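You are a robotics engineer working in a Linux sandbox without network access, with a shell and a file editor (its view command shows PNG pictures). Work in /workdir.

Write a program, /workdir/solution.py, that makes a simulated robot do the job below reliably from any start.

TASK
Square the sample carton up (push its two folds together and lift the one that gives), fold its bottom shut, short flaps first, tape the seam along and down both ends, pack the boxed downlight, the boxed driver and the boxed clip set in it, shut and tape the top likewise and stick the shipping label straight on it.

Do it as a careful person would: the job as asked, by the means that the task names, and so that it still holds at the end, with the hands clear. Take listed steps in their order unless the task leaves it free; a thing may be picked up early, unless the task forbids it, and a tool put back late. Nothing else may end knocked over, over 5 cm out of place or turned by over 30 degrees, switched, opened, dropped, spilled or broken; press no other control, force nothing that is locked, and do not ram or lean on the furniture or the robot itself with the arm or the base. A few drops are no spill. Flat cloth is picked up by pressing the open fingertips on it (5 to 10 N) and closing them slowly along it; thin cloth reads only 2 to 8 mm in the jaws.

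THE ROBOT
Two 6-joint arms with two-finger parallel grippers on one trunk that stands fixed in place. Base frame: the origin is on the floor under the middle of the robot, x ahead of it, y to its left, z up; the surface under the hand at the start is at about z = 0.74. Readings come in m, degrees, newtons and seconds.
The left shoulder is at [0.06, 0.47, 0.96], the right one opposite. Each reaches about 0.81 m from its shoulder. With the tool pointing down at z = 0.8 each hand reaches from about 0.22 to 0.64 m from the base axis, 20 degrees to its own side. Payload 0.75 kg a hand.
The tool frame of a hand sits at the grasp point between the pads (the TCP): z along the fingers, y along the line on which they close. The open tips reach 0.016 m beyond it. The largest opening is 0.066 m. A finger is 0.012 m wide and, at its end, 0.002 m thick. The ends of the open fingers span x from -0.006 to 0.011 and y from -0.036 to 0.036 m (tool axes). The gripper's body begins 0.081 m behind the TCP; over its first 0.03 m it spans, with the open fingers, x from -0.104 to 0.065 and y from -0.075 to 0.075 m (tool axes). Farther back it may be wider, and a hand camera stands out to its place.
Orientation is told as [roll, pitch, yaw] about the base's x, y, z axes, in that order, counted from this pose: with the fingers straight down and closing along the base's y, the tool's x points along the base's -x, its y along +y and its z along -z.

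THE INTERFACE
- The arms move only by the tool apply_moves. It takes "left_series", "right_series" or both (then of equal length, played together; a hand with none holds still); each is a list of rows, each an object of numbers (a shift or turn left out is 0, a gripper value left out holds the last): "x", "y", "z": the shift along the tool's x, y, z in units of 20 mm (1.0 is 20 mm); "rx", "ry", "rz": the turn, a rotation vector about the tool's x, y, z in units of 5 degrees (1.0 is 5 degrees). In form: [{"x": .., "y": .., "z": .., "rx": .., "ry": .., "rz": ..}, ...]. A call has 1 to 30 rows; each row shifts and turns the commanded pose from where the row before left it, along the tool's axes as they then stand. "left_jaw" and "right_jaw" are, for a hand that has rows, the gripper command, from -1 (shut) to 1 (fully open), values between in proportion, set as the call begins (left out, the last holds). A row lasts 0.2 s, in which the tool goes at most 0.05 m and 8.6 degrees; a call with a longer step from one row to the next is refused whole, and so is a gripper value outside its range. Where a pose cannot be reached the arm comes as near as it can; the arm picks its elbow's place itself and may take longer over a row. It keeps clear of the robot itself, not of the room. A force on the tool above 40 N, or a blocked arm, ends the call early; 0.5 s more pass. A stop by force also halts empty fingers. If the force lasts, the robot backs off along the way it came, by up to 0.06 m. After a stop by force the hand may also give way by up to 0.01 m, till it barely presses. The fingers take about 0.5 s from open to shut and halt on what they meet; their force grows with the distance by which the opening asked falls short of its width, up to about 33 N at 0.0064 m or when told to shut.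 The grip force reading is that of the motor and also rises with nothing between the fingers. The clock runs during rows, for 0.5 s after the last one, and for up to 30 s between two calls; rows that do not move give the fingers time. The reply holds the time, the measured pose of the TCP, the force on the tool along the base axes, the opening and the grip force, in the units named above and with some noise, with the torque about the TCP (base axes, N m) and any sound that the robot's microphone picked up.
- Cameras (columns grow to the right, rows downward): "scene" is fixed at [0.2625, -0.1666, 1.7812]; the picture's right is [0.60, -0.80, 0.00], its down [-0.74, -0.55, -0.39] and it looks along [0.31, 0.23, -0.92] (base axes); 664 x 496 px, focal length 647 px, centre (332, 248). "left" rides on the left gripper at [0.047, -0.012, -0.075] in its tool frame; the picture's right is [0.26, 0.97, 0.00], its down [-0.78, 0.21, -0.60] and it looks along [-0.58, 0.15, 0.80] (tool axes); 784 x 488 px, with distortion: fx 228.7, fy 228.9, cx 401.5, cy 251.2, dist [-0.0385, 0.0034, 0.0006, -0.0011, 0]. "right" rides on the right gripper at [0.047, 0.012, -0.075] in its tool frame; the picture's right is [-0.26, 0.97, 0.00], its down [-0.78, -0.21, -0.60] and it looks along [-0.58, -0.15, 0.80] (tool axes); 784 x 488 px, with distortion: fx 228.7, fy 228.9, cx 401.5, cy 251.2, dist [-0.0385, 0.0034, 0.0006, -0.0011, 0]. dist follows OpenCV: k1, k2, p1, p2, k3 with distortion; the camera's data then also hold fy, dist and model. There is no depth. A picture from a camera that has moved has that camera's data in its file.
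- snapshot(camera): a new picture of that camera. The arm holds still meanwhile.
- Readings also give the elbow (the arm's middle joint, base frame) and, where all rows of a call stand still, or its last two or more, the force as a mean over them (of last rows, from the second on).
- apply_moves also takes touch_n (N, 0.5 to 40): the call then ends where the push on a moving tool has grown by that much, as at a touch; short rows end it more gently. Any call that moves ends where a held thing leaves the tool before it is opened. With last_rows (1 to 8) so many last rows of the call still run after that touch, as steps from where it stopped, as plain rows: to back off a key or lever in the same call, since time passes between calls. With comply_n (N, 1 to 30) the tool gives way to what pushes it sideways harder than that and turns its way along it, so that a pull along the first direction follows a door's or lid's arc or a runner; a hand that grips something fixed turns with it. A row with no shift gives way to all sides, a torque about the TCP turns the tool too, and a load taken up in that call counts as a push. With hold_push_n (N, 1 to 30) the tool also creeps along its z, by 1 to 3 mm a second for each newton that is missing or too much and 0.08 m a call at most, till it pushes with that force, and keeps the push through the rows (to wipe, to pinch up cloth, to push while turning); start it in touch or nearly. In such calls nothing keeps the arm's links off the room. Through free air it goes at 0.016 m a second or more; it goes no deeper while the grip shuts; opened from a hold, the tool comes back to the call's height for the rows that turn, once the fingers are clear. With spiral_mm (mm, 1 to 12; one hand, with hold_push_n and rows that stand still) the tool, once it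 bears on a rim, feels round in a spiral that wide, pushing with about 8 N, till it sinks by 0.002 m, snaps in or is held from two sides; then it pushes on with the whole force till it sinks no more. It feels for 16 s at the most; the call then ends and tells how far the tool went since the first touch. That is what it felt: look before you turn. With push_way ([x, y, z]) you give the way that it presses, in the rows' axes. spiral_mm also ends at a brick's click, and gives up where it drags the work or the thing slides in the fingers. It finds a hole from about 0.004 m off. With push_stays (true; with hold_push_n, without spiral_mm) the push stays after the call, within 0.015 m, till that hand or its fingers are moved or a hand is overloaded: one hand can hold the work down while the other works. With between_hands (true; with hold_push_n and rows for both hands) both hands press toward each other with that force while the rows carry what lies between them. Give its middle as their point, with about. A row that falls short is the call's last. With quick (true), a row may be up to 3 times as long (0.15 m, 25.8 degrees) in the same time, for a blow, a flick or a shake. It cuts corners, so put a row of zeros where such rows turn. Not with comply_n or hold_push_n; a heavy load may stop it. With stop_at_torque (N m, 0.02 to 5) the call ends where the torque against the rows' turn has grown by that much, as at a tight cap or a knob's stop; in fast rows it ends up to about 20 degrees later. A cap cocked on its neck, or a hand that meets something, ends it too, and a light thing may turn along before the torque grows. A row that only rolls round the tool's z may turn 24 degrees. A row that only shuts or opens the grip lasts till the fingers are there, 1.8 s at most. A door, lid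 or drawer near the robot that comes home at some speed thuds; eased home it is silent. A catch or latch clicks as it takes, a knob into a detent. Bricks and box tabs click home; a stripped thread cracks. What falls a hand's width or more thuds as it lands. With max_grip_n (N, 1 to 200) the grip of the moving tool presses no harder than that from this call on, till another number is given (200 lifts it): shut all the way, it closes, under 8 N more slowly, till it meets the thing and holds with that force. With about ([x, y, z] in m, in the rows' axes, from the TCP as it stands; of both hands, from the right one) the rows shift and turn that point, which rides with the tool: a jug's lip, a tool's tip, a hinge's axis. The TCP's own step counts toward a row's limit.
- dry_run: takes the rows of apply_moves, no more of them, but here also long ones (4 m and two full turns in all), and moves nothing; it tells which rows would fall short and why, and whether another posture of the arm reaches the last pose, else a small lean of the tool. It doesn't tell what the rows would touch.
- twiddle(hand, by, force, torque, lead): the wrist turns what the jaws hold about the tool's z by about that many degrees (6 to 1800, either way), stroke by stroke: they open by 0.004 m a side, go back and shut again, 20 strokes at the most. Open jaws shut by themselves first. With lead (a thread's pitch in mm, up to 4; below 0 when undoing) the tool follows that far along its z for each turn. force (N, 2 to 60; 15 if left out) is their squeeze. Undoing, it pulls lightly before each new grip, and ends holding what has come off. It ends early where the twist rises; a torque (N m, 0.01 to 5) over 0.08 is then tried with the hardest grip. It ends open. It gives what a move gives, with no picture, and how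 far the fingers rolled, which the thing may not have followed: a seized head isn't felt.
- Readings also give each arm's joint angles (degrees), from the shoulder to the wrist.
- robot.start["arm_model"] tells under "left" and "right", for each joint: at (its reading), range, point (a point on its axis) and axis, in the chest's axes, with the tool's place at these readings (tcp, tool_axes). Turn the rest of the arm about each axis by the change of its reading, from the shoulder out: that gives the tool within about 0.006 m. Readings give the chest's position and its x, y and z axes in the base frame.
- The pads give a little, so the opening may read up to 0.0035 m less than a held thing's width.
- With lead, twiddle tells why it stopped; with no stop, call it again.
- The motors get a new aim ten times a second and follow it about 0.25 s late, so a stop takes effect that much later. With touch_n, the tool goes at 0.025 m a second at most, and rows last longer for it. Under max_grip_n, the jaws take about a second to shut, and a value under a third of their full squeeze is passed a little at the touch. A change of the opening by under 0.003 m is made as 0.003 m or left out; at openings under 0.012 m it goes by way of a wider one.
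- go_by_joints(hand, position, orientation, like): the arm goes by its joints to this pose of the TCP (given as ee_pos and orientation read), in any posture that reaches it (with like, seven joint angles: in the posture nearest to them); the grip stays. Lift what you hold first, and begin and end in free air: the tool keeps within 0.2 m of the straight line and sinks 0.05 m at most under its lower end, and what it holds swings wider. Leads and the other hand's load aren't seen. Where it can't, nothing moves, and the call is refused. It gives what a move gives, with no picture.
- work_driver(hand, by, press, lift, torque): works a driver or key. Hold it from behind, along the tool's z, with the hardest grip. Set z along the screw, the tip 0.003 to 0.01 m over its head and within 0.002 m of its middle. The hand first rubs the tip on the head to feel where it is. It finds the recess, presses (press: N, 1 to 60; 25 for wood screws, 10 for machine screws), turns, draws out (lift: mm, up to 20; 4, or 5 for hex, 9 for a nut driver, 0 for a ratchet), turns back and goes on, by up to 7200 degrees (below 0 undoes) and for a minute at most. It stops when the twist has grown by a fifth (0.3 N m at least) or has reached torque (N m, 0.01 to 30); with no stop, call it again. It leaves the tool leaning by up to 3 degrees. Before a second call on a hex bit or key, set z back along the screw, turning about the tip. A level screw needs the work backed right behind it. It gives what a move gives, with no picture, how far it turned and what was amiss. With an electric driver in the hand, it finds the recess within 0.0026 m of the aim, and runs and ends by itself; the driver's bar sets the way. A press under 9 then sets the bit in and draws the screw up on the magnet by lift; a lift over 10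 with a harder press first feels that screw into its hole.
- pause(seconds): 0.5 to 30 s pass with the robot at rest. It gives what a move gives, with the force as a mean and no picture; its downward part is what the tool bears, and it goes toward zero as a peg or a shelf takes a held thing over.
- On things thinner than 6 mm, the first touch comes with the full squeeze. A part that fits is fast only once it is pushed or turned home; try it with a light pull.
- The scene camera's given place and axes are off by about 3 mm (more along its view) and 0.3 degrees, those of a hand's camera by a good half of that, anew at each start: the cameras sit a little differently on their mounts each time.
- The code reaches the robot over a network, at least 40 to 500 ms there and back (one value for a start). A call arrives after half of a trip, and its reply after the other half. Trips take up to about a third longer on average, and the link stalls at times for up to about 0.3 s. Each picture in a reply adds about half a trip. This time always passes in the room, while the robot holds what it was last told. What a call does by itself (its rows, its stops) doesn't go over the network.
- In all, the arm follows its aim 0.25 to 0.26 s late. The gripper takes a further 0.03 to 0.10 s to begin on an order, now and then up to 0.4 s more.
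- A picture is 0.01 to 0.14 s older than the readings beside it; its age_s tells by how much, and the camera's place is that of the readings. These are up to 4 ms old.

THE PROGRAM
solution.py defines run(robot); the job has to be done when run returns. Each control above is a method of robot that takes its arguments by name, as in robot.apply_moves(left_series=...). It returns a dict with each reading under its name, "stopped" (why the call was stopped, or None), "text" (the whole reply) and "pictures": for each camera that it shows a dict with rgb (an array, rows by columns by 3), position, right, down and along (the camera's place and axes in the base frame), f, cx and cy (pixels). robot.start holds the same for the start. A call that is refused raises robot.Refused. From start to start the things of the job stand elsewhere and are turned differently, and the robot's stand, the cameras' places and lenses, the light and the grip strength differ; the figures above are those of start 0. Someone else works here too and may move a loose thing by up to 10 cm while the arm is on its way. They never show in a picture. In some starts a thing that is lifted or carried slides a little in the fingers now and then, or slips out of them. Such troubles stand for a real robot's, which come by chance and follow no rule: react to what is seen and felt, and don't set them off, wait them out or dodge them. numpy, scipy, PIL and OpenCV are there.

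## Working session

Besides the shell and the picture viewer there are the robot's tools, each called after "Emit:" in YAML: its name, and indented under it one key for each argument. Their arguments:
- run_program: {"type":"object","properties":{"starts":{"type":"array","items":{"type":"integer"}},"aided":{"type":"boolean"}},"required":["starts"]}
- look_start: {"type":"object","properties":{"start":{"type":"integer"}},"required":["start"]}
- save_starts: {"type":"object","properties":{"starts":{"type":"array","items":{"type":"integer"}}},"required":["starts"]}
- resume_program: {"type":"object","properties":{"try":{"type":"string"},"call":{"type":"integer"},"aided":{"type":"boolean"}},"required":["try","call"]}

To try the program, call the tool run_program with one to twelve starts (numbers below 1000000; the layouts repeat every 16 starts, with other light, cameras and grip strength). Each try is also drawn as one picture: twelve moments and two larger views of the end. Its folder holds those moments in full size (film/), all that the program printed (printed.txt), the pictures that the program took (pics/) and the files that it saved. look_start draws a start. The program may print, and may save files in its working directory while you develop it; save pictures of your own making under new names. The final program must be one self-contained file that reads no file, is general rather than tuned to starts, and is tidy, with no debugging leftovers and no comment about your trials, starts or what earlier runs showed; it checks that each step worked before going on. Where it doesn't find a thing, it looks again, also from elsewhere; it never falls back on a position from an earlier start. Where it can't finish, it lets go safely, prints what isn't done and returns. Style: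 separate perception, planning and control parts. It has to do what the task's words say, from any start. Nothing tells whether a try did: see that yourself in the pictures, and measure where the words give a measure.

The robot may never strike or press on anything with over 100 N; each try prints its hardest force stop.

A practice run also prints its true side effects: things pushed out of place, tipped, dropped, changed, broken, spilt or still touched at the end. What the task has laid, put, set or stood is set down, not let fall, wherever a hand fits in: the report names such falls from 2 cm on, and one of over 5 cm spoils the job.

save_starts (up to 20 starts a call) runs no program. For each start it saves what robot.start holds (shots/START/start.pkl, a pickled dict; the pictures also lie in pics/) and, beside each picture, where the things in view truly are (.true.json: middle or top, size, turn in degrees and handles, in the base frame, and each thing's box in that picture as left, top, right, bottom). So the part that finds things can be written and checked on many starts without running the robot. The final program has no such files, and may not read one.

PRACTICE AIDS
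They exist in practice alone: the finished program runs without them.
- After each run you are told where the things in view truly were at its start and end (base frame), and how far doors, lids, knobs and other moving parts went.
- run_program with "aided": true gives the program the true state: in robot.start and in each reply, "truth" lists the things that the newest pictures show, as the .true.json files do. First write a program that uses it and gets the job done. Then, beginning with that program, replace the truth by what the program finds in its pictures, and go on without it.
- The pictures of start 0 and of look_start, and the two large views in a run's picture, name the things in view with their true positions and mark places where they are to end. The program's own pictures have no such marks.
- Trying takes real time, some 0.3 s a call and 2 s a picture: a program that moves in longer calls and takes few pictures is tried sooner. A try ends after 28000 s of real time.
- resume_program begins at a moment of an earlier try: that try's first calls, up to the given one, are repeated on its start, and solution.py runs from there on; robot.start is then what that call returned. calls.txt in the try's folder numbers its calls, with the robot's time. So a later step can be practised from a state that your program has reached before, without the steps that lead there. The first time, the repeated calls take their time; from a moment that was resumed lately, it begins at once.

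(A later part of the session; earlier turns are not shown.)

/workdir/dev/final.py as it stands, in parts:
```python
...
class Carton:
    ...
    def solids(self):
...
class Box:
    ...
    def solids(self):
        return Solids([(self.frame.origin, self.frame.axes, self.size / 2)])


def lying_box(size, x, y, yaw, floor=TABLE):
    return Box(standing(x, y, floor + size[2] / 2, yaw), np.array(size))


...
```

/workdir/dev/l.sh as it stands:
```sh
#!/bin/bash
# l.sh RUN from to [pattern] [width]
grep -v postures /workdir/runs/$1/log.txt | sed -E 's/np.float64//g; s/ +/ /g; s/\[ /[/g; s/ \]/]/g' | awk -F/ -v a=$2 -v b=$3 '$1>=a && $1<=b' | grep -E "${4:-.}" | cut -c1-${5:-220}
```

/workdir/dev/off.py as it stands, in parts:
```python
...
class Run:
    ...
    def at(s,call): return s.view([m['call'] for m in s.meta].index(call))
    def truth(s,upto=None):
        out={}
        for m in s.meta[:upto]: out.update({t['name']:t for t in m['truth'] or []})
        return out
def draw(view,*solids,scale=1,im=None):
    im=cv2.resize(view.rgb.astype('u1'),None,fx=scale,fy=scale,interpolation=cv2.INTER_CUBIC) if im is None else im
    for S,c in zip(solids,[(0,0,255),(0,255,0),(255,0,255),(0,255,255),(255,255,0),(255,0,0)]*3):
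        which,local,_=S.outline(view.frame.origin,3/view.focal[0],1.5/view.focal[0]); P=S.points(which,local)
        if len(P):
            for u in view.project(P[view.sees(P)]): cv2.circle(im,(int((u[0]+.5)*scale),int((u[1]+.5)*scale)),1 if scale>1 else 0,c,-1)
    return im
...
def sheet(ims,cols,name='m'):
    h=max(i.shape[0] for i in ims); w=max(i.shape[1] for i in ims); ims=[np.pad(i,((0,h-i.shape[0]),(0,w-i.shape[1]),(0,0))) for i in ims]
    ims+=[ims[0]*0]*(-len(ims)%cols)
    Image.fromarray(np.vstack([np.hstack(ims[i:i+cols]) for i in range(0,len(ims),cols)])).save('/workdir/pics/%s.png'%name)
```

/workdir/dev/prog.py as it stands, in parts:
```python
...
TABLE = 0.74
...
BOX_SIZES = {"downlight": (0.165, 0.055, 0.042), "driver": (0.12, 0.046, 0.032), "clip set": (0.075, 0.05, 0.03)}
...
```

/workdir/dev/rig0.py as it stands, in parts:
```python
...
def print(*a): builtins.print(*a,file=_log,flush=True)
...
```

```bash
cd /workdir && sed -n 1,400p dev/src/30_perception.py
```

```text
# ======================================================================================
# Perception: pictures, colours and outlines
# ======================================================================================

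@dataclass(frozen=True)
class Colour:
    """A colour as log(R/G) and log(G/B), counted from the table's, which cancels light and cast."""
    chroma: tuple
    stray: float
    strongest: float = 3.5
    dimmest: float = 0.28
    on_dark: bool = False
    stickers: bool = False


CARD = Colour((0.16, 0.19), 0.06)
WHITE = Colour((-0.033, -0.072), 0.045, strongest=2.8, dimmest=0.45)
PAPER = Colour((-0.045, -0.10), 0.05, strongest=2.0, dimmest=0.8, on_dark=True)
BLUE = Colour((-0.42, -0.5), 0.14, dimmest=0.15, stickers=True)
YELLOW = Colour((0.12, 1.05), 0.17, stickers=True)
RED = Colour((0.7, -0.03), 0.13, dimmest=0.2)
HUB = replace(RED, on_dark=True)
GLOSSY_RED = Colour((0.15, -0.12), 0.3, strongest=9.0, dimmest=0.22, on_dark=True)
TAPE = Colour((0.36, 0.46), 0.1, dimmest=0.2)

# The top view of the table, on which pictures are laid out.
CELL = 0.004
PLAN_X, PLAN_Y = np.arange(0.12, 0.88, CELL), np.arange(-0.66, 0.58, CELL)
GRID = np.dstack(np.meshgrid(PLAN_X, PLAN_Y, indexing="ij"))


class View:
    """One picture, with its colours, the place of its camera, and each arm's joints and opening."""

    def __init__(self, camera, picture, arms):
        self.camera, self.arms = camera, arms
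        axes = Rotation.from_matrix(np.column_stack([picture[k] for k in ("right", "down", "along")])).as_matrix()
        self.given = self.frame = Frame(picture["position"], axes)
        self.focal = np.array([picture["f"], picture.get("fy", picture["f"])])
        self.centre = np.array([picture["cx"], picture["cy"]]) - 0.5
        self.distortion = np.array(picture.get("dist", [0.0] * 5), float)
        soft = cv2.GaussianBlur(np.asarray(picture["rgb"], np.float32)[..., :3], (0, 0), 0.7) + 4
        self.light, self.chroma = soft.mean(2), -np.diff(np.log(soft), axis=2)
        self.tint, self.level, self.bias = np.zeros(2), 160.0, 0.0
        self.clear = np.ones(self.light.shape, np.uint8)
        self.rgb = np.asarray(picture["rgb"])[..., :3]  #dev

    def project(self, points, frame=None):
        p = (frame or self.frame).local(np.atleast_2d(points))
        x, y = (p[:, :2] / np.maximum(p[:, 2:], 0.4 * np.linalg.norm(p, axis=1)[:, None])).T
        k1, k2, p1, p2, k3 = self.distortion
        r = x * x + y * y
        s = 1 + r * (k1 + r * (k2 + r * k3))
        bent = [x * s + 2 * p1 * x * y + p2 * (r + 2 * x * x), y * s + p1 * (r + 2 * y * y) + 2 * p2 * x * y]
        return np.column_stack(bent) * self.focal + self.centre

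    def rays(self, pixels):
        straight = cv2.undistortPoints(((pixels - self.centre) / self.focal)[:, None], np.eye(3), self.distortion)
        return np.insert(straight[:, 0], 2, 1.0, axis=1) @ self.frame.axes.T

    def sees(self, points, border=3):
        p, at = self.frame.local(np.atleast_2d(points)), self.project(points)
        inside = (at > border) & (at < np.array(self.light.shape[::-1]) - 1 - border)
        return (p[:, 2] > 0.42 * np.linalg.norm(p, axis=1)) & inside.all(1)

    def covered(self, solids):
        """The pixels that these solids cover."""
        image = np.zeros(self.light.shape, np.uint8)
        for part in solids.blocks():
            skin = Solids([part]).skin(0.03)
            ahead = self.frame.local(skin)[:, 2] > 0.003
            if ahead.sum() >= 3:
                cv2.fillConvexPoly(image, cv2.convexHull(np.rint(self.project(skin[ahead])).astype(np.int32)), 1)
        return image

    def shows(self, point):
        return bool(self.sees(point)[0] and self.clear[tuple(self.project(point)[0, ::-1].astype(int))])

    def plan(self, image, height):
        """The image laid out on the table's top view at a height; zero where it shows nothing."""
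        points = np.insert(GRID, 2, height, axis=2).reshape(-1, 3)
        at = np.where(self.sees(points)[:, None], self.project(points), -9).astype(np.float32)
        return cv2.remap(image.astype(np.float32), at.reshape(len(PLAN_X), -1, 2), None, cv2.INTER_LINEAR)

    def guess_tint(self):
        """The table's colour, found as the one that stands beside the carton's in the picture."""
        light, chroma = self.plan(self.light, TABLE), self.plan(self.chroma, TABLE)
        chroma = chroma[light > 70]
        bins = np.arange(-0.205, 0.6, 0.01)
        counts = cv2.GaussianBlur(np.histogram2d(*chroma.T, bins=[bins, bins])[0], (0, 0), 1.5)
        da, db = (round(c / 0.01) for c in CARD.chroma)
        both = counts[:-da, :-db] * counts[da:, db:]
        tint = bins[list(np.unravel_index(both.argmax(), both.shape))] + 0.005
        card = chroma[(np.abs(chroma - tint - CARD.chroma) < 0.05).all(1)]
        return np.median(card, 0) - CARD.chroma if len(card) > 300 else np.full(2, np.nan)

    def set_tint(self, tint):
        self.tint = tint
        table = self.light[self.bare_table()]
        if len(table) > 2000:
            self.level = float(np.percentile(table, 60))

    def bare_table(self):
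        return (np.abs(self.chroma - self.tint) < [0.045, 0.055]).all(2) & (self.light > 75)

    def layer(self, colour):
        """For each pixel, how much it has of the colour, and how sure that is: the robot is dark."""
        a, b = np.moveaxis(self.chroma - self.tint.astype(np.float32), 2, 0)
        ca, cb = colour.chroma
        size = math.hypot(ca, cb)
        along, across = (ca * a + cb * b) / size ** 2, (cb * a - ca * b) / size
        light = self.light / self.level
        share = (np.clip(along, 0, 1) * np.clip(2 - np.abs(across) / colour.stray / (0.7 + 0.3 * np.abs(along)), 0, 1)
                 * np.clip(2 * (colour.strongest - along) + 1, 0, 1) * np.clip((light - colour.dimmest) / 0.1 + 1, 0, 1))
        if colour.stickers:
            around = cv2.morphologyEx((share > 0.6).astype(np.uint8), cv2.MORPH_CLOSE, np.ones((3, 3), np.uint8))
            outlines = cv2.findContours(around, cv2.RETR_EXTERNAL, cv2.CHAIN_APPROX_SIMPLE)[0]
            around = cv2.drawContours(around, [cv2.convexHull(outline) for outline in outlines], -1, 1, -1)
            share = np.maximum(share, cv2.erode(around, np.ones((3, 3), np.uint8)))
        sure = np.maximum(np.clip((light - max(colour.dimmest, 0.42)) / 0.1 + 0.5, 0, 1), share > 0.8)
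        return share, self.clear * (np.ones_like(sure) if colour.on_dark else sure)


class Edges:
    """Where a colour really ends in a view, near samples of the outline that some solids would have."""
    FLANK = 4

    def __init__(self, view, layer, solids, reach, screen=None):
        eye, focal = view.frame.origin, view.focal[0]
        which, local, outward = solids.outline(eye, 6 / focal, 1.5 / focal)
        rays = solids.points(which, local) - eye
        keep = view.sees(eye + rays)
        if screen is not None:
            keep &= screen.hits(eye, rays) > 0.995
        which, local, outward, rays = which[keep], local[keep], outward[keep], rays[keep]
        at = view.project(eye + rays)
        normal = (view.project(eye + rays + 1e-4 * np.cross(outward, rays)) - at)[:, ::-1] * [1, -1]
        normal *= np.sign(((view.project(eye + rays + 1e-4 * outward) - at) * normal).sum(1))[:, None]
        normal /= np.linalg.norm(normal, axis=1)[:, None] + 1e-12
        found, good, plain = self.scan(layer, at, normal, reach)
        self.view, self.expected = view, int((plain | good).sum())
        self.which, self.local, self.normal = which[good], local[good], normal[good]
        self.found = (at + found[:, None] * normal)[good]

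    def scan(self, layer, at, normal, reach):
        """Along each normal: how far out the step lies, whether it is one, and whether one could show."""
        w = self.FLANK
        steps = np.arange(-reach - w, reach + w + 1)
        line = (at[:, None] + steps[None, :, None] * normal[:, None])[..., ::-1].transpose(2, 0, 1)
        share, sure = (map_coordinates(image, line, order=1) for image in layer)
        total = np.cumsum(np.pad((2 * share - 1) * sure, ((0, 0), (1, 0))), 1)
        mid = np.arange(w, len(steps) - w)
        score = (total[:, mid] - total[:, mid - w] - total[:, mid + w + 1] + total[:, mid + 1]) / (2 * w)
        best = np.argmax(score - 0.15 * np.abs(steps[mid]) / reach, 1)
        rows, window = np.arange(len(best))[:, None], mid[best][:, None] + np.arange(-w, w + 1)
        step = share[rows, window]
        high, low = step[:, :2].mean(1)[:, None], step[:, -2:].mean(1)[:, None]
        width = np.clip((step[:, 1:-1] - low) / np.maximum(high - low, 0.1), -0.2, 1.2).sum(1)
        good = (score[rows[:, 0], best] > 0.5) & (sure[rows, window].min(1) > 0.3)
        return steps[mid[best]] - w + 0.5 + width, good, sure[:, reach:reach + 2 * w + 1].min(1) > 0.5

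    def agreeing(self, solids, pixels, metres):
        """How many of the edges found lie this near to the outline of the solids."""
        far = np.linalg.norm(solids.points(self.which, self.local) - self.view.frame.origin, axis=1)
        return int((np.abs(self.misses(solids)) < np.maximum(pixels, metres * self.view.focal[0] / far)).sum())

    def misses(self, solids, frame=None):
        """By how many pixels the outline of the solids lies outside the edges found."""
        at = self.view.project(solids.points(self.which, self.local), frame)
        return ((at - self.found) * self.normal).sum(1) - self.view.bias


def robust_fit(misses, numbers, prior, spread, noise):
    """The numbers near the prior that make most misses small, and how uncertain each of them stays."""
    for _ in range(2):
        miss = misses(numbers)
        slope = np.column_stack([(misses(numbers + 1e-3 * step) - miss) / 1e-3 for step in np.diag(spread)])
        change = np.zeros(len(numbers))
        for widen in (4, 3, 2, 1.5, 1, 1, 1):
            weight = 0.3 / ((widen * noise) ** 2 + (miss + slope @ change) ** 2)
            normal = slope.T @ (weight[:, None] * slope) + np.eye(len(numbers))
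            change = np.linalg.solve(normal, (prior - numbers) / spread - slope.T @ (weight * miss))
        numbers = numbers + change * spread
    return numbers, np.sqrt(np.diag(np.linalg.inv(normal))) * spread


@dataclass
class Fit:
    """A fitted shape: its numbers, their uncertainty, and how much of its outline the pictures bear out."""
    numbers: np.ndarray
    doubt: np.ndarray
    matched: int
    expected: int

    @property
    def share(self):
        return self.matched / max(self.expected, 1)

    @property
    def merit(self):
        return self.matched - 0.5 * (self.expected - self.matched)


def fit_outline(views, colours, shape, prior, spread, reaches=(12, 6, 4), screen=None, slack=0.0):
    """Fits the numbers from which shape() makes solids, one set for each colour, to the views."""
    prior, spread = np.array(prior, float), np.array(spread, float)
    layers = [(view, k, view.layer(colour)) for view in views for k, colour in enumerate(colours)]
    numbers = prior

    def misses(values):
        parts = shape(values)
        return np.concatenate([found.misses(parts[k]) for k, found in edges])

    for reach in reaches:
        solids = shape(numbers)
        screens = [[part for part in solids + [screen] if part is not None and part is not own] for own in solids]
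        edges = [(k, Edges(view, layer, solids[k], reach, sum(screens[k][1:], screens[k][0]) if screens[k] else None))
                 for view, k, layer in layers]
        numbers, doubt = robust_fit(misses, numbers, prior, spread, max(0.5, reach / 8))
    solids = shape(numbers)
    matched = sum(found.agreeing(solids[k], 0.45 * reaches[-1], slack) for k, found in edges)
    return Fit(numbers, doubt, matched, sum(found.expected for _, found in edges))


def shadow(solids, eye, height, middle, radius=None):
    """What the solids cover on the top view at a height, seen from the eye, in cells round the middle."""
    cells = []
    for centre, axes, half in solids.blocks():
        rays = centre + (CORNERS * half) @ axes.T - eye
        spots = eye + rays * ((height - eye[2]) / np.minimum(rays[:, 2:], -0.03))
        cells.append(np.clip((spots - middle)[:, 1::-1] / CELL, -90, 90))
    radius = radius or int(np.abs(cells).max()) + 8
    image = np.zeros((2 * radius + 1, 2 * radius + 1), np.uint8)
    for spots in cells:
        cv2.fillConvexPoly(image, cv2.convexHull(np.rint((spots + radius) * 8).astype(np.int32)), 1, shift=3)
    return image


def peaks(scores, yaws, count):
    """The x, y and yaw of the highest scores on the top view, well apart from each other."""
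    places = []
    while len(places) < count and scores.max() > 0:
        k, i, j = np.unravel_index(scores.argmax(), scores.shape)
        places.append(np.array([PLAN_X[i], PLAN_Y[j], yaws[k]]))
        scores[:, np.hypot(*(GRID - places[-1][:2]).T).T < 0.05] = 0
    return places


def cover_score(plan, solids, eye, height, middle):
    """For each cell: how well the solids, moved there from the middle, cover what the plan holds."""
    inside = shadow(solids, eye, height, middle)
    rim = cv2.dilate(inside, np.ones((7, 7), np.uint8)) - inside
    core = cv2.erode(inside, np.ones((9, 9), np.uint8))
    return cv2.filter2D(plan, -1, (inside - 0.7 * core - rim).astype(np.float32), borderType=cv2.BORDER_CONSTANT)


def evidence(view, colour, height):
    share, sure = view.layer(colour)
    return view.plan((2 * share - 1) * sure, height)


def search_table(views, colours, shape, height, yaws, count):
    """The likeliest places of a low thing, from a top view in which the steepest looks count most."""
    steep = [(1 + ((GRID - view.frame.origin[:2]) ** 2).sum(2) / (view.frame.origin[2] - height) ** 2) ** -3
             * view.plan(view.clear, height) for view in views]
    plans = [(sum(weight * evidence(view, colour, height) for view, weight in zip(views, steep))
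              / (sum(steep) + 0.05)).astype(np.float32) for colour in colours]
    scores = [sum(cover_score(plan, solids, 100 * Z, height, ZERO) for plan, solids in zip(plans, shape([0, 0, yaw])))
              for yaw in yaws]
    return peaks(np.array(scores) * (np.abs(GRID[..., 0] - 0.47) < 0.27), yaws, count)


def search_near(views, colours, shape, height, yaws, near, within, count=1):
    """The likeliest places of a thing near a given one, from its outline as each camera would see it."""
    middle = np.r_[near[:2], height]
    plans = [(view.frame.origin, k, evidence(view, colour, height)) for view in views for k, colour in enumerate(colours)]
    scores = []
    for yaw in yaws:
        parts = shape([*near[:2], yaw])
        scores.append(sum(cover_score(plan, parts[k], eye, height, middle) for eye, k, plan in plans))
    scores = np.array(scores)
    scores[:, np.hypot(*(GRID - near[:2]).T).T > within] = 0
    return peaks(scores, yaws, count)


# ======================================================================================
# Perception: where the hands and the cameras truly are
# ======================================================================================

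class Calibration:
    """Each arm's joint offsets, foot and camera mount, the scene camera's error, and the cameras' colours."""
    ARM_SPREAD = [2, 0.6, 0.6, 3, 2, 4] + [0.003] * 3 + [0.0016] * 3 + [0.18] * 3
    SCENE_SPREAD = [0.004] * 3 + [0.3] * 3
    SPREAD = np.array(ARM_SPREAD * 2 + SCENE_SPREAD + [0.5] * 3)
    CAMERAS = HANDS + ("scene",)

    def __init__(self, numbers=None):
        self.numbers = np.zeros(len(self.SPREAD)) if numbers is None else numbers
        self.tints = {}

    def of_arm(self, hand):
        """Joint offsets, shift of the foot, error of the camera's mount."""
        first = HANDS.index(hand) * len(self.ARM_SPREAD)
        return np.split(self.numbers[first:first + len(self.ARM_SPREAD)], [6, 9])

    def true_tcp(self, hand, joints):
        offsets, foot, _ = self.of_arm(hand)
        return Posture(hand, joints + offsets).tcp.shifted(foot)

    def camera_frame(self, view):
        if view.camera == "scene":
            return view.given.nudged(self.numbers[-9:-3])
        joints = view.arms[view.camera][0]
        mount = Posture(view.camera, joints).tcp.inverse() @ view.given
        return self.true_tcp(view.camera, joints) @ mount.nudged(self.of_arm(view.camera)[2])

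    def edge_bias(self, view):
        return self.numbers[-3:][self.CAMERAS.index(view.camera)]

    def correct(self, view):
        view.frame, view.bias = self.camera_frame(view), self.edge_bias(view)
        left, right = (arm_solids(hand, joints + self.of_arm(hand)[0], opening).placed(Frame(self.of_arm(hand)[1]))
                       for hand, (joints, opening) in view.arms.items())
        view.clear = 1 - view.covered(left + right)
        view.set_tint(self.tints[view.camera] if view.camera in self.tints else view.guess_tint())
        return view

    def learn_tints(self, views):
        for camera in {view.camera for view in views}:
            self.tints[camera] = np.nanmedian([view.guess_tint() for view in views if view.camera == camera], 0)


def aim_camera(view, solids):
    """Moves a view's camera till the solids of card fit its picture; gives the edges that it then finds."""
    layer, start, change = view.layer(CARD), view.frame, np.zeros(6)
    for reach in (40, 25, 12, 6, 4):
        view.frame = start.nudged(change)
        edges = Edges(view, layer, solids, reach)
        change, _ = robust_fit(lambda c: edges.misses(solids, start.nudged(c)), change, np.zeros(6),
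                               np.array([0.01] * 3 + [3.0] * 3), max(0.5, reach / 8))
    return edges


def calibrate(calibration, views, place):
    """Fits the calibration and the flat carton's x, y and yaw together, to views of that carton.

    Gives the carton's place and, for each view, the share of the outline that then fits.
    """
    def misses(values):
        trial, solids = Calibration(values[3:]), flat_carton(*values[:3]).solids()
        return np.concatenate([found.misses(solids, trial.camera_frame(found.view)) + found.view.bias
                               - trial.edge_bias(found.view) for found in edges])

    calibration.learn_tints(views)
    prior, spread = np.r_[place, np.zeros(len(Calibration.SPREAD))], np.r_[0.02, 0.02, 3.0, Calibration.SPREAD]
    numbers = np.r_[place, calibration.numbers]
    edges = [aim_camera(calibration.correct(view), flat_carton(*place).solids()) for view in views]
    for noise, reach in ((3.0, 8), (0.8, 4), (0.4, 4)):
        numbers, _ = robust_fit(misses, numbers, prior, spread, noise)
        calibration.numbers, solids = numbers[3:], flat_carton(*numbers[:3]).solids()
        edges = [Edges(calibration.correct(view), view.layer(CARD), solids, reach) for view in views]
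    return numbers[:3], [(np.abs(found.misses(solids)) < 1.5).sum() / max(found.expected, 30) for found in edges]


# ======================================================================================
# Perception: the things
# ======================================================================================

BOX_COLOURS = {"downlight": WHITE, "driver": BLUE, "clip set": YELLOW}
GUN_COLOURS = [RED, HUB, HUB, TAPE]


def nearest_views(views, point, count=7):
    return sorted((view for view in views if view.sees(point)[0]),
                  key=lambda view: norm(view.frame.origin - point) + 1.0 * (not view.shows(point)))[:count]


def fit_place(views, colours, shape, height, place, screen=None, lenient=False):
    """The fit of x, y and yaw from a rough place, or None where the pictures do not bear it out."""
    views = nearest_views(views, np.r_[place[:2], height])
    reaches, slack = ((12, 8, 6), 0.004) if lenient else ((12, 6, 4), 0.0018)
    fit = views and fit_outline(views, colours, shape, place, [0.012, 0.012, 6], reaches, screen, slack)
    return fit if fit and fit.share > 0.65 and fit.matched >= 15 and fit.doubt[:2].max() < 0.003 else None


def locate(views, colours, shapes, height, yaws, near=None, screen=None):
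    """Finds a thing on the table, near a place or anywhere. It may lie in several ways, each with its shape.

    Gives the number of the way and the thing's x, y and yaw, or None.
    """
    def guesses(shape):
        for spot in search_table(views, colours, shape, height, yaws, 5) if near is None else [near]:
            yield spot
            close = nearest_views(views, np.r_[spot[:2], height], 3)
            yield from close and search_near(close, colours, shape, height, yaws, spot, 0.06 if near is None else 0.14)

    found = []
    for way, shape in enumerate(shapes):
```

```bash
cd /workdir && sed -n 400,624p dev/src/30_perception.py; cat dev/off.py
```

```text
    for way, shape in enumerate(shapes):
        for guess in guesses(shape):
            fit = fit_place(views, colours, shape, height, guess, screen, lenient=near is not None)
            if fit:
                DEV.fit = fit if not found or fit.share > max(found)[0] else DEV.fit  #dev
                found.append((fit.share, way, tuple(fit.numbers)))
                if fit.share > 0.85:
                    return way, fit.numbers
    return (max(found)[1], np.array(max(found)[2])) if found else None


def flat_shape(place):
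    return [flat_carton(*place).solids()]


def guess_flat_carton(views):
    """Roughly the flat carton's x, y and yaw, from views whose cameras are not yet known well."""
    found = find_flat_carton([view for view in views if view.camera == "scene"])
    return search_table(views, [CARD], flat_shape, TABLE, np.arange(30, 151, 4), 1)[0] if found is None else found


def find_flat_carton(views, near=None, screen=None):
    """The flat carton's x, y and yaw, or None."""
    found = locate(views, [CARD], [flat_shape], TABLE, np.arange(30, 151, 4), near, screen)
    return found and found[1]


def find_box(views, name, near=None, floor=TABLE, screen=None):
    """The named box where it lies, on a broad or on a narrow side, or None."""
    length, wide, high = BOX_SIZES[name]
    sizes = [(length, wide, high), (length, high, wide)]
    shapes = [lambda v, size=size: [lying_box(size, *v, floor).solids()] for size in sizes]
    found = locate(views, [BOX_COLOURS[name]], shapes, floor + 0.8 * high, np.arange(0, 180, 9), near, screen)
    return found and lying_box(sizes[found[0]], *found[1], floor)


def gun_parts(frame):
    return [part.placed(frame) for part in [GUN_HANDLE, *GUN_HUBS, GUN_ROLL]]


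def find_gun(views, near=None, screen=None):
    """The frame of the tape gun where it lies on the table, on either side, or None."""
    shapes = [lambda v, over=over: gun_parts(lying_gun(*v, over)) for over in (False, True)]
    found = locate(views, GUN_COLOURS, shapes, TABLE + 0.045, np.arange(-180, 180, 8), near, screen)
    return found and lying_gun(*found[1], found[0])


def find_label(views):
    """The frame of the label on its feeder, or None. It is the white patch with the dark feeder round it."""
    height, yaws = TABLE + FEEDER_HEIGHT, np.arange(-60, 61, 6)
    paper = sum(view.plan(view.layer(PAPER)[0] * view.clear, height) for view in views)
    dark = sum(view.plan((view.light < 0.55 * view.level) * view.clear, height) for view in views)
    scores = []
    for yaw in yaws:
        white, feeder = (shadow(part.placed(standing(0, 0, height, yaw)), 100 * Z, height, ZERO, 32).astype(np.float32)
                         for part in (LABEL, FEEDER))
        scores.append(cv2.filter2D(paper, -1, white) * cv2.filter2D(dark, -1, feeder * (1 - white)))
    for place in peaks(np.array(scores), yaws, 5):
        fit = fit_place(views, [PAPER], lambda v: [LABEL.placed(standing(*v[:2], height, v[2]))], height, place)
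        DEV.fit = fit  #dev
        if fit:
            return standing(*fit.numbers[:2], height, fit.numbers[2])
    return None


def fit_held_label(views, held, droops, screen):
    """The frame of the pinched third of the label, from where it should be, or None."""
    def slid(numbers):
        return held @ Frame([*numbers[:2], 0], turn(Z, numbers[2]))

    fits = [fit_outline(views, [PAPER], lambda v: [drooping_label(slid(v), v[3:])], [0, 0, yaw, *droops],
                        [0.005, 0.005, 6, 3, 3], screen=screen) for yaw in (0, 12, -12)]
    fit = max(fits, key=lambda fit: fit.merit)
    DEV.log("   held label", fit.numbers * [1e3, 1e3, 1, 1, 1], fit.matched, fit.expected)  #dev
    return slid(fit.numbers) if fit.share > 0.5 and fit.matched >= 15 else None


def find_laid_label(views, near, screen):
    """The frame of the label where it lies flat, near a given frame, or None."""
    height = near.origin[2]
    found = locate(views, [PAPER], [lambda v: [LABEL.placed(standing(*v[:2], height, v[2]))]], height,
                   near.yaw + np.arange(-30, 31, 6), np.r_[near.origin[:2], near.yaw], screen)
    return found and standing(*found[1][:2], height, found[1][2])


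def find_table(views):
    """The table's front edge (x), its left edge (y), and a frame at the foot of the leaflet that stands on it."""
    votes = np.zeros(GRID.shape[:2])
    for view in views:
        table = view.bare_table() | (view.layer(CARD)[0] > 0.6)
        votes += view.plan(np.where(table, 1.0, -0.5 * (view.light > 0.5 * view.level) - 0.02) * view.clear, TABLE)
    table = cv2.medianBlur((votes > 0).astype(np.uint8), 5) > 0
    front = PLAN_X[np.argmax(table[:, np.abs(PLAN_Y) < 0.35].mean(1) > 0.5)]
    left = PLAN_Y[::-1][np.argmax(table[np.abs(PLAN_X - 0.48) < 0.18].mean(0)[::-1] > 0.4)]
    yaws, scores = np.arange(-20, 21, 1.5), []
    for yaw in yaws:
        before, behind = (shadow(Solids([block([x, -LEAFLET_HALF, 0], [x + 0.012, LEAFLET_HALF, 0])]).placed(
            standing(0, 0, TABLE, yaw)), 100 * Z, TABLE, ZERO, 56).astype(np.float32) for x in (-0.014, 0.002))
        scores.append(cv2.filter2D(table.astype(np.float32), -1, before / before.sum() - behind / behind.sum()))
    x, y, yaw = peaks(np.array(scores) * (GRID[..., 0] > 0.5), yaws, 1)[0]
    return front, left, standing(x, y, TABLE, yaw)


def carton_numbers(carton):
    """The numbers by which a carton is fitted, x, y and yaw first; their spread; and what makes a carton of them."""
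    def upright(x, y, yaw, corner, *upper):
        return upright_carton(x, y, yaw, corner, upper, carton.closed_below)

    if carton.lies:
        return np.r_[carton.ground.origin[:2], carton.ground.yaw + 90, carton.corner], [0.012, 0.012, 6, 12], lying_carton
    return (np.r_[carton.frame.origin[:2], carton.frame.yaw, carton.corner, carton.upper],
            np.r_[0.012, 0.012, 6, 3, np.where(carton.upper > 85, 2, 6)], upright)


def looks_likelier(views, solids, others):
    """Whether the views clearly show card where only these solids would be, or none where only the others would."""
    gain = area = 0.0
    for view in views:
        share, sure = view.layer(CARD)
        here, there = view.covered(solids), view.covered(others)
        for sign, only in ((1, here > there), (-1, there > here)):
            only = cv2.erode(only.astype(np.uint8), np.ones((4, 4), np.uint8)) * sure
            gain, area = gain + sign * (only * (2 * share - 1)).sum(), area + only.sum()
    DEV.gains = getattr(DEV, "gains", []) + [(int(gain), int(area))]  #dev
    return gain > 40 + 0.15 * area


def find_carton(views, guesses, screen):
    """The carton that fits the views, from guesses of how it stands, the likeliest first; or None."""
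    def fitted(guess, searching):
        numbers, spread, make = carton_numbers(guess)
        places = [numbers[:3]]
        if searching:
            places += search_near(views, [CARD], lambda place: [make(*place, *numbers[3:]).solids()],
                                  guess.frame.origin[2], numbers[2] + np.arange(-32, 33, 4), numbers, 0.13)
        fit = max((fit_outline(views, [CARD], lambda values: [make(*values).solids()], np.r_[place, numbers[3:]], spread,
                               (14, 8, 5, 4), screen, 0.0025) for place in places), key=lambda fit: fit.merit)
        return fit, make(*fit.numbers)

    DEV.gains = []  #dev
    for searching in (False, True):
        found = [fitted(guess, searching) for guess in guesses]
        best = max(fit.merit for fit, _ in found)
        (fit, carton), *rivals = [option for option in found if option[0].merit >= best - 0.3 * abs(best)]
        for other_fit, other in rivals:
            if looks_likelier(views, other.solids(), carton.solids()):
                fit, carton = other_fit, other
        if fit.share > 0.8:
            break
    DEV.fits = "%d/%d doubt %.1f %s %s" % (fit.matched, fit.expected, fit.doubt[:2].max() * 1000, [int(f[0].merit) for f in found], DEV.gains)  #dev
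    return carton if fit.share > 0.6 and fit.matched >= 40 and fit.doubt[:2].max() < 0.0015 else None


def shown_at(view, image, points, screen):
    """What an image made from the view holds at these points; masked where the view does not show them."""
    eye, at = view.frame.origin, view.project(points).T[::-1]
    shown = view.sees(points) & (screen.hits(eye, points - eye) > 1) & (map_coordinates(view.clear, at, order=0) > 0)
    return np.ma.array(map_coordinates(image, at, order=1), mask=~shown)


def seen_inside(views, carton, name):
    """How much of a box is to be seen in the open carton, as a share of its top."""
    length, width, height = BOX_SIZES[name]
    grid = itertools.product(np.arange(-LENGTH / 2, LENGTH / 2, CELL), np.arange(-WIDTH / 2, WIDTH / 2, CELL))
    points = carton.frame.at([(x, y, height - SHORT_HINGE) for x, y in grid])
    shares = [shown_at(view, view.layer(BOX_COLOURS[name])[0], points, carton.solids()) for view in views]
    return max((share.filled(0) > 0.6).sum() for share in shares) * CELL ** 2 / (length * width)


def seam_spots(part):
    """Points along the middle of a part of the seam, in the carton's frame."""
    if part == TOP:
        return np.array([[x, 0.0, LID + 0.001] for x in np.arange(-0.11, 0.111, 0.01)])
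    return np.array([[part * (END + 0.001), 0.0, LID - down] for down in (0.012, 0.031, 0.05)])


def bare_parts(views, carton, screen):
    """The parts of the seam with a spot that is seen to be hardly more orange than the card beside it."""
    def orange(view, spots, aside):
        across = [carton.frame.at(spots + y * Y) for y in np.r_[aside, np.negative(aside)]]
        return np.ma.median(np.ma.stack([shown_at(view, view.chroma.sum(2), points, screen) for points in across]), 0)

    def contrasts(spots):
        seen = [orange(view, spots, (0.006, 0.012)) - orange(view, spots, (0.04, 0.05)) for view in views]
        return np.ma.median(np.ma.stack(seen), 0)

    DEV.log("   seam", *[(contrasts(seam_spots(part)) * 100).filled(-99).astype(int) for part in SEAM_PARTS])  #dev
    return [part for part in SEAM_PARTS if (contrasts(seam_spots(part)) < 0.18).filled(False).any()]


def fit_held_gun(close, afar, ideal, hang):
    """How the gun hangs in the jaws, from the hand's view and the scene's, and from how it last hung.

    The jaws let it turn about the grip and slide, even to the handle's end. The hub's rim gives another first guess.
    """
    def parts(numbers):
        gun = ideal @ hanging(numbers)
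        return [part.placed(gun) for part in (GUN_HANDLE, *GUN_HUBS, GUN_TAPE)]

    def rim_misses(numbers):
        gun = ideal @ hanging(numbers)
        eye, ways = gun.local(close.frame.origin), close.rays(rim) @ gun.axes
        spots = eye + ways * (math.copysign(TAPE_HALF, eye[2]) - eye[2]) / ways[:, 2:]
        return np.r_[(np.hypot(*(spots[:, :2] - ROLL).T) - HUB_RADIUS) / 0.001, (numbers - hang) / spread]

    def refined(guess, reaches):
        return fit_outline([close, afar], [GLOSSY_RED, HUB, HUB, TAPE], parts, guess, spread, reaches)

    close.clear[:] = 1
    spread = np.array([0.005, 0.001, 0.003, 4, 6, 5])
    blobs = cv2.findContours((close.layer(HUB)[0] > 0.5).astype(np.uint8), cv2.RETR_EXTERNAL, cv2.CHAIN_APPROX_NONE)[0]
    rim = max((blob[:, 0] for blob in blobs if blob[:, 0, 1].min() < 3), key=len, default=np.zeros((0, 2)))
    rim = rim[rim.min(1) > 3][::6]
    guesses = [hang, least_squares(rim_misses, hang, x_scale=spread, loss="soft_l1").x] if len(rim) > 15 else [hang]
    fits = [refined(guess, (30, 16, 8, 7)) for guess in guesses]
    slips = list(itertools.product(np.arange(0.03, 0.11, 0.012), (-10, 8)))
    for doubtful, least, settings, pries in ((0.55, 0.0, ((0.0, 0), (0.012, 12)), (-20, -12, -4, 4, 12)),
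                                             (0.4, 0.5, slips, (-12, 0, 12))):
        if max(fits, key=lambda fit: fit.merit).share < doubtful:
            more = (refined(np.array([out, 0, -0.002, 0, droop, pry]), (30, 16, 8, 7))
                    for (out, droop), pry in itertools.product(settings, pries))
            fits += [fit for fit in more if fit.share > least]
    fit = refined(max(fits, key=lambda fit: fit.merit).numbers, (12, 8, 7))
    DEV.guesses = [np.r_[f.numbers, f.matched] for f in sorted(fits, key=lambda f: -f.merit)[:3]]  #dev
    return fit
"""offline helpers: load the views of a run"""
import sys; sys.path.insert(0,'/workdir/dev')
from prog import *
import prog,pickle,glob,json,time,cmodel,os
from PIL import Image
np.set_printoptions(suppress=True,linewidth=220,precision=1)
def rundir(r): return r if r.startswith('/') else '/workdir/runs/'+r if os.path.isdir('/workdir/runs/'+r) else sorted(glob.glob('/workdir/runs/%s*'%r))[-1]
class Run:
    def __init__(s,r):
        s.dir=rundir(r); d=pickle.load(open(s.dir+'/dev.pkl','rb')); s.job,s.meta,s.moves=d['job'],d['views'],d['moves']; s.cal=s.job.rig.calibration; s.asks=d.get('asks')
        s.files=[f for f in sorted(glob.glob(s.dir+'/pics/*.png'),key=lambda f:int(os.path.basename(f).split('_')[0])) if not os.path.basename(f).startswith('000')][-len(s.meta):]
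    def view(s,i,correct=True):
        m=s.meta[i]; f=s.files[i]; pic=json.load(open(f[:-4]+'.json')); pic['rgb']=np.array(Image.open(f)); assert m['camera'] in f
        v=View(m['camera'],pic,m['arms']); v.meta=m; v.call=m['call']; v.age=pic.get('age_s')
        s.cal.correct(v)
        return v
    def at(s,call): return s.view([m['call'] for m in s.meta].index(call))
    def truth(s,upto=None):
        out={}
        for m in s.meta[:upto]: out.update({t['name']:t for t in m['truth'] or []})
        return out
def draw(view,*solids,scale=1,im=None):
    im=cv2.resize(view.rgb.astype('u1'),None,fx=scale,fy=scale,interpolation=cv2.INTER_CUBIC) if im is None else im
    for S,c in zip(solids,[(0,0,255),(0,255,0),(255,0,255),(0,255,255),(255,255,0),(255,0,0)]*3):
        which,local,_=S.outline(view.frame.origin,3/view.focal[0],1.5/view.focal[0]); P=S.points(which,local)
        if len(P):
            for u in view.project(P[view.sees(P)]): cv2.circle(im,(int((u[0]+.5)*scale),int((u[1]+.5)*scale)),1 if scale>1 else 0,c,-1)
    return im
def crop(view,im,point,w,h,scale=1):
    u=(view.project(point)[0]*scale).astype(int); im=np.pad(im,((h,h),(w,w),(0,0))); u=np.clip(u,0,np.array(im.shape[1::-1])-2*np.array([w,h]))+[w,h]
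    return im[u[1]-h//2:u[1]+h//2,u[0]-w//2:u[0]+w//2]
def sheet(ims,cols,name='m'):
    h=max(i.shape[0] for i in ims); w=max(i.shape[1] for i in ims); ims=[np.pad(i,((0,h-i.shape[0]),(0,w-i.shape[1]),(0,0))) for i in ims]
    ims+=[ims[0]*0]*(-len(ims)%cols)
    Image.fromarray(np.vstack([np.hstack(ims[i:i+cols]) for i in range(0,len(ims),cols)])).save('/workdir/pics/%s.png'%name)
```

```bash
cd /workdir && grep -n "MARK\|Trouble" runs/095_start21/printed.txt | head -40; sed -n '680,695p' runs/095_start21/calls.txt | cut -c1-160
```

```text
2:Trouble: the downlight cannot be taken so that it goes into the carton
3:Trouble: the downlight cannot be taken so that it goes into the carton
4:Trouble: the downlight cannot be taken so that it goes into the carton
680 1495.2 s go_by_joints
681 1496.9 s pause
682 1497.2 s snapshot
683 1497.8 s snapshot
684 1498.3 s snapshot
685 1500.0 s pause
686 1500.3 s snapshot
687 1500.8 s snapshot
688 1501.4 s snapshot
689 1501.9 s snapshot
690 1502.4 s snapshot
691 1503.0 s snapshot
692 1505.0 s snapshot
693 1505.5 s snapshot
694 1506.0 s snapshot
695 1506.6 s snapshot
```

```bash
cd /workdir && cat > /tmp/a.py <<'E'
from off import *
r=Run('095_start21')
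vs=[r.at(c) for c in (689,690,691)]
print([v.camera for v in vs])
print(r.job.scene.boxes)
t=r.truth()
for k,v in t.items(): print(k, v.get('middle') or v.get('top'), v.get('size'), v.get('turn'))
b=lying_box(BOX_SIZES['downlight'],0.596,0.299,-90,TABLE)
b2=lying_box(BOX_SIZES['downlight'],0.746,-0.012,144,TABLE)
sheet([draw(v,b.solids(),b2.solids()) for v in vs],2)
E
./py /tmp/a.py; dev/l.sh 095_start21 560 720 "" 170 | tail -30
```

```text
['scene', 'left', 'right']
{'downlight': Box(frame=<prog.Frame object at 0x7fb2d4e865f0>, size=array([0.2, 0. , 0.1])), 'driver': Box(frame=<prog.Frame object at 0x7fb2d4e86970>, size=array([0.1, 0. , 0. ])), 'clip set': Box(frame=<prog.Frame object at 0x7fb2ba881d90>, size=array([0.1, 0.1, 0. ]))}
sample carton None [0.24, 0.101, 0.004] None
boxed downlight None [0.165, 0.055, 0.042] None
sample carton inside [0.389, 0.009, 0.921] [0.228, 0.158] None
boxed driver None [0.12, 0.046, 0.032] None
boxed clip set None [0.075, 0.05, 0.03] None
shipping label None [0.076, 0.114, 0.0] None
sample carton back wall None None None
sample carton back bottom flap None None None
sample carton back top flap None None None
sample carton front bottom flap None None None
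sample carton left wall None None None
sample carton left bottom flap None None None
sample carton front top flap None None None
sample carton left top flap None None None
red tape gun None [0.307, 0.125, 0.058] None
label feeder None [0.12, 0.118, 0.075] None
leaflet None [0.42, 0.193, 0.265] None
sample carton right wall None None None
sample carton right top flap None None None
sample carton right bottom flap None None None
613/1343 HEARD rip
615/1345 G run -5 rips 2 true [136 8 -12] est [109 -8 24] aim [103 -8 35] turn [0.8 -4.6 -12.9] F [7 -2 -8] tw 1.21 op 24.9 box [391 7 876] 153 q [87 25 98 36 -41 -99]
616/1349 HEARD rip
618/1350 G run -48 rips 3 true [136 6 -44] est [109 -9 -7] aim [103 -8 -8] turn [0.8 -4.2 -12.9] F [6 -1 -2] tw 0.95 op 24.9 box [391 7 876] 152 q [87 28 100 32 -46 -94]
620/1355 HEARD snap
627/1368 in hand [2. -0. 0.8 0.9 -6. -4.7] 122 140
628/1368 G back true [-68 163 53] est [-65 163 51] aim [-66 164 55] turn [0.1 -0.6 0.3] F [0 0 -7] tw 0.16 op 22.4 box [391 8 876] 153 q [33 -16 126 -50 -37 28]
628/1368 lay 8.682181129992614
642/1400 T est [401. -305. 769.] 6 red tape gun [398 -306 769] yaw 6.0 tilt 0
645/1400 C seen 183/201 doubt 0.3 [174, 155, 129, 122, 168] [(-370, 415), (-2173, 2292), (-2567, 2734), (0, 0)] est [394 8 876] yaw 152.6 th 91 up [90 90 90 91] | true [3
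661/1435 seam [100 100 100] [100 100 100 100 100 100 100 100 100 100 100 100 100 100 100 100 100 100 100 100 100 100 100] [22 49 65]
662/1437 === MARK before again [1]
663/1438 === MARK before turning the carton over
675/1474 C tumble 2 est [394 8 876] yaw 152.6 th 91 up [90 90 90 91] | true [360 30 796] yaw 0.3 top [0 5 100] bb=90 fb=90 lb=90 rb=91 th=88
675/1474 l [363 119 811] miss [3 1 2 -1 0 0] F [-1 10 6] op 66 q [24 46 120 -67 -78 13] | r [359 -60 809] miss [-1 -2 0 0 0 0] F [-4 -12 2] op 0 q [33 42 116 -61 -64 20] 
684/1497 C seen 188/201 doubt 0.4 [181, 68] [] est [362 32 794] yaw 179.9 th 87 up [1 3 5 5] | true [359 31 788] yaw 0.3 top [0 5 100] bb=90 fb=90 lb=90 rb=91 th=88
685/1500 === MARK before packing the downlight
691/1500 T est [746. -12. 761.] 144 boxed downlight [596 299 761] yaw -90.0 tilt 0
691/1500 TROUBLE OutOfReach the downlight cannot be taken so that it goes into the carton pack:2759 plan_putting_in:2777
691/1500 
694/1500 C seen 180/191 doubt 0.4 [174] [] est [362 32 794] yaw 180.0 th 88 up [1 3 4 4] | true [359 31 788] yaw 0.3 top [0 5 100] bb=90 fb=90 lb=90 rb=91 th=88
700/1500 T est [746. -12. 761.] 144 boxed downlight [596 299 761] yaw -90.0 tilt 0
700/1500 TROUBLE OutOfReach the downlight cannot be taken so that it goes into the carton pack:2759 plan_putting_in:2777
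700/1500 
703/1500 C seen 179/190 doubt 0.4 [173] [] est [362 32 794] yaw 180.0 th 88 up [1 3 5 4] | true [359 31 788] yaw 0.3 top [0 5 100] bb=90 fb=90 lb=90 rb=91 th=88
709/1500 T est [741. -11. 768.] 144 boxed downlight [596 299 761] yaw -90.0 tilt 0
709/1500 TROUBLE OutOfReach the downlight cannot be taken so that it goes into the carton pack:2759 plan_putting_in:2777
709/1500 
709/1500 EXC prog.OutOfReach: the downlight cannot be taken so that it goes into the carton
709/1500 END real 1187 s cpu 62 s
```

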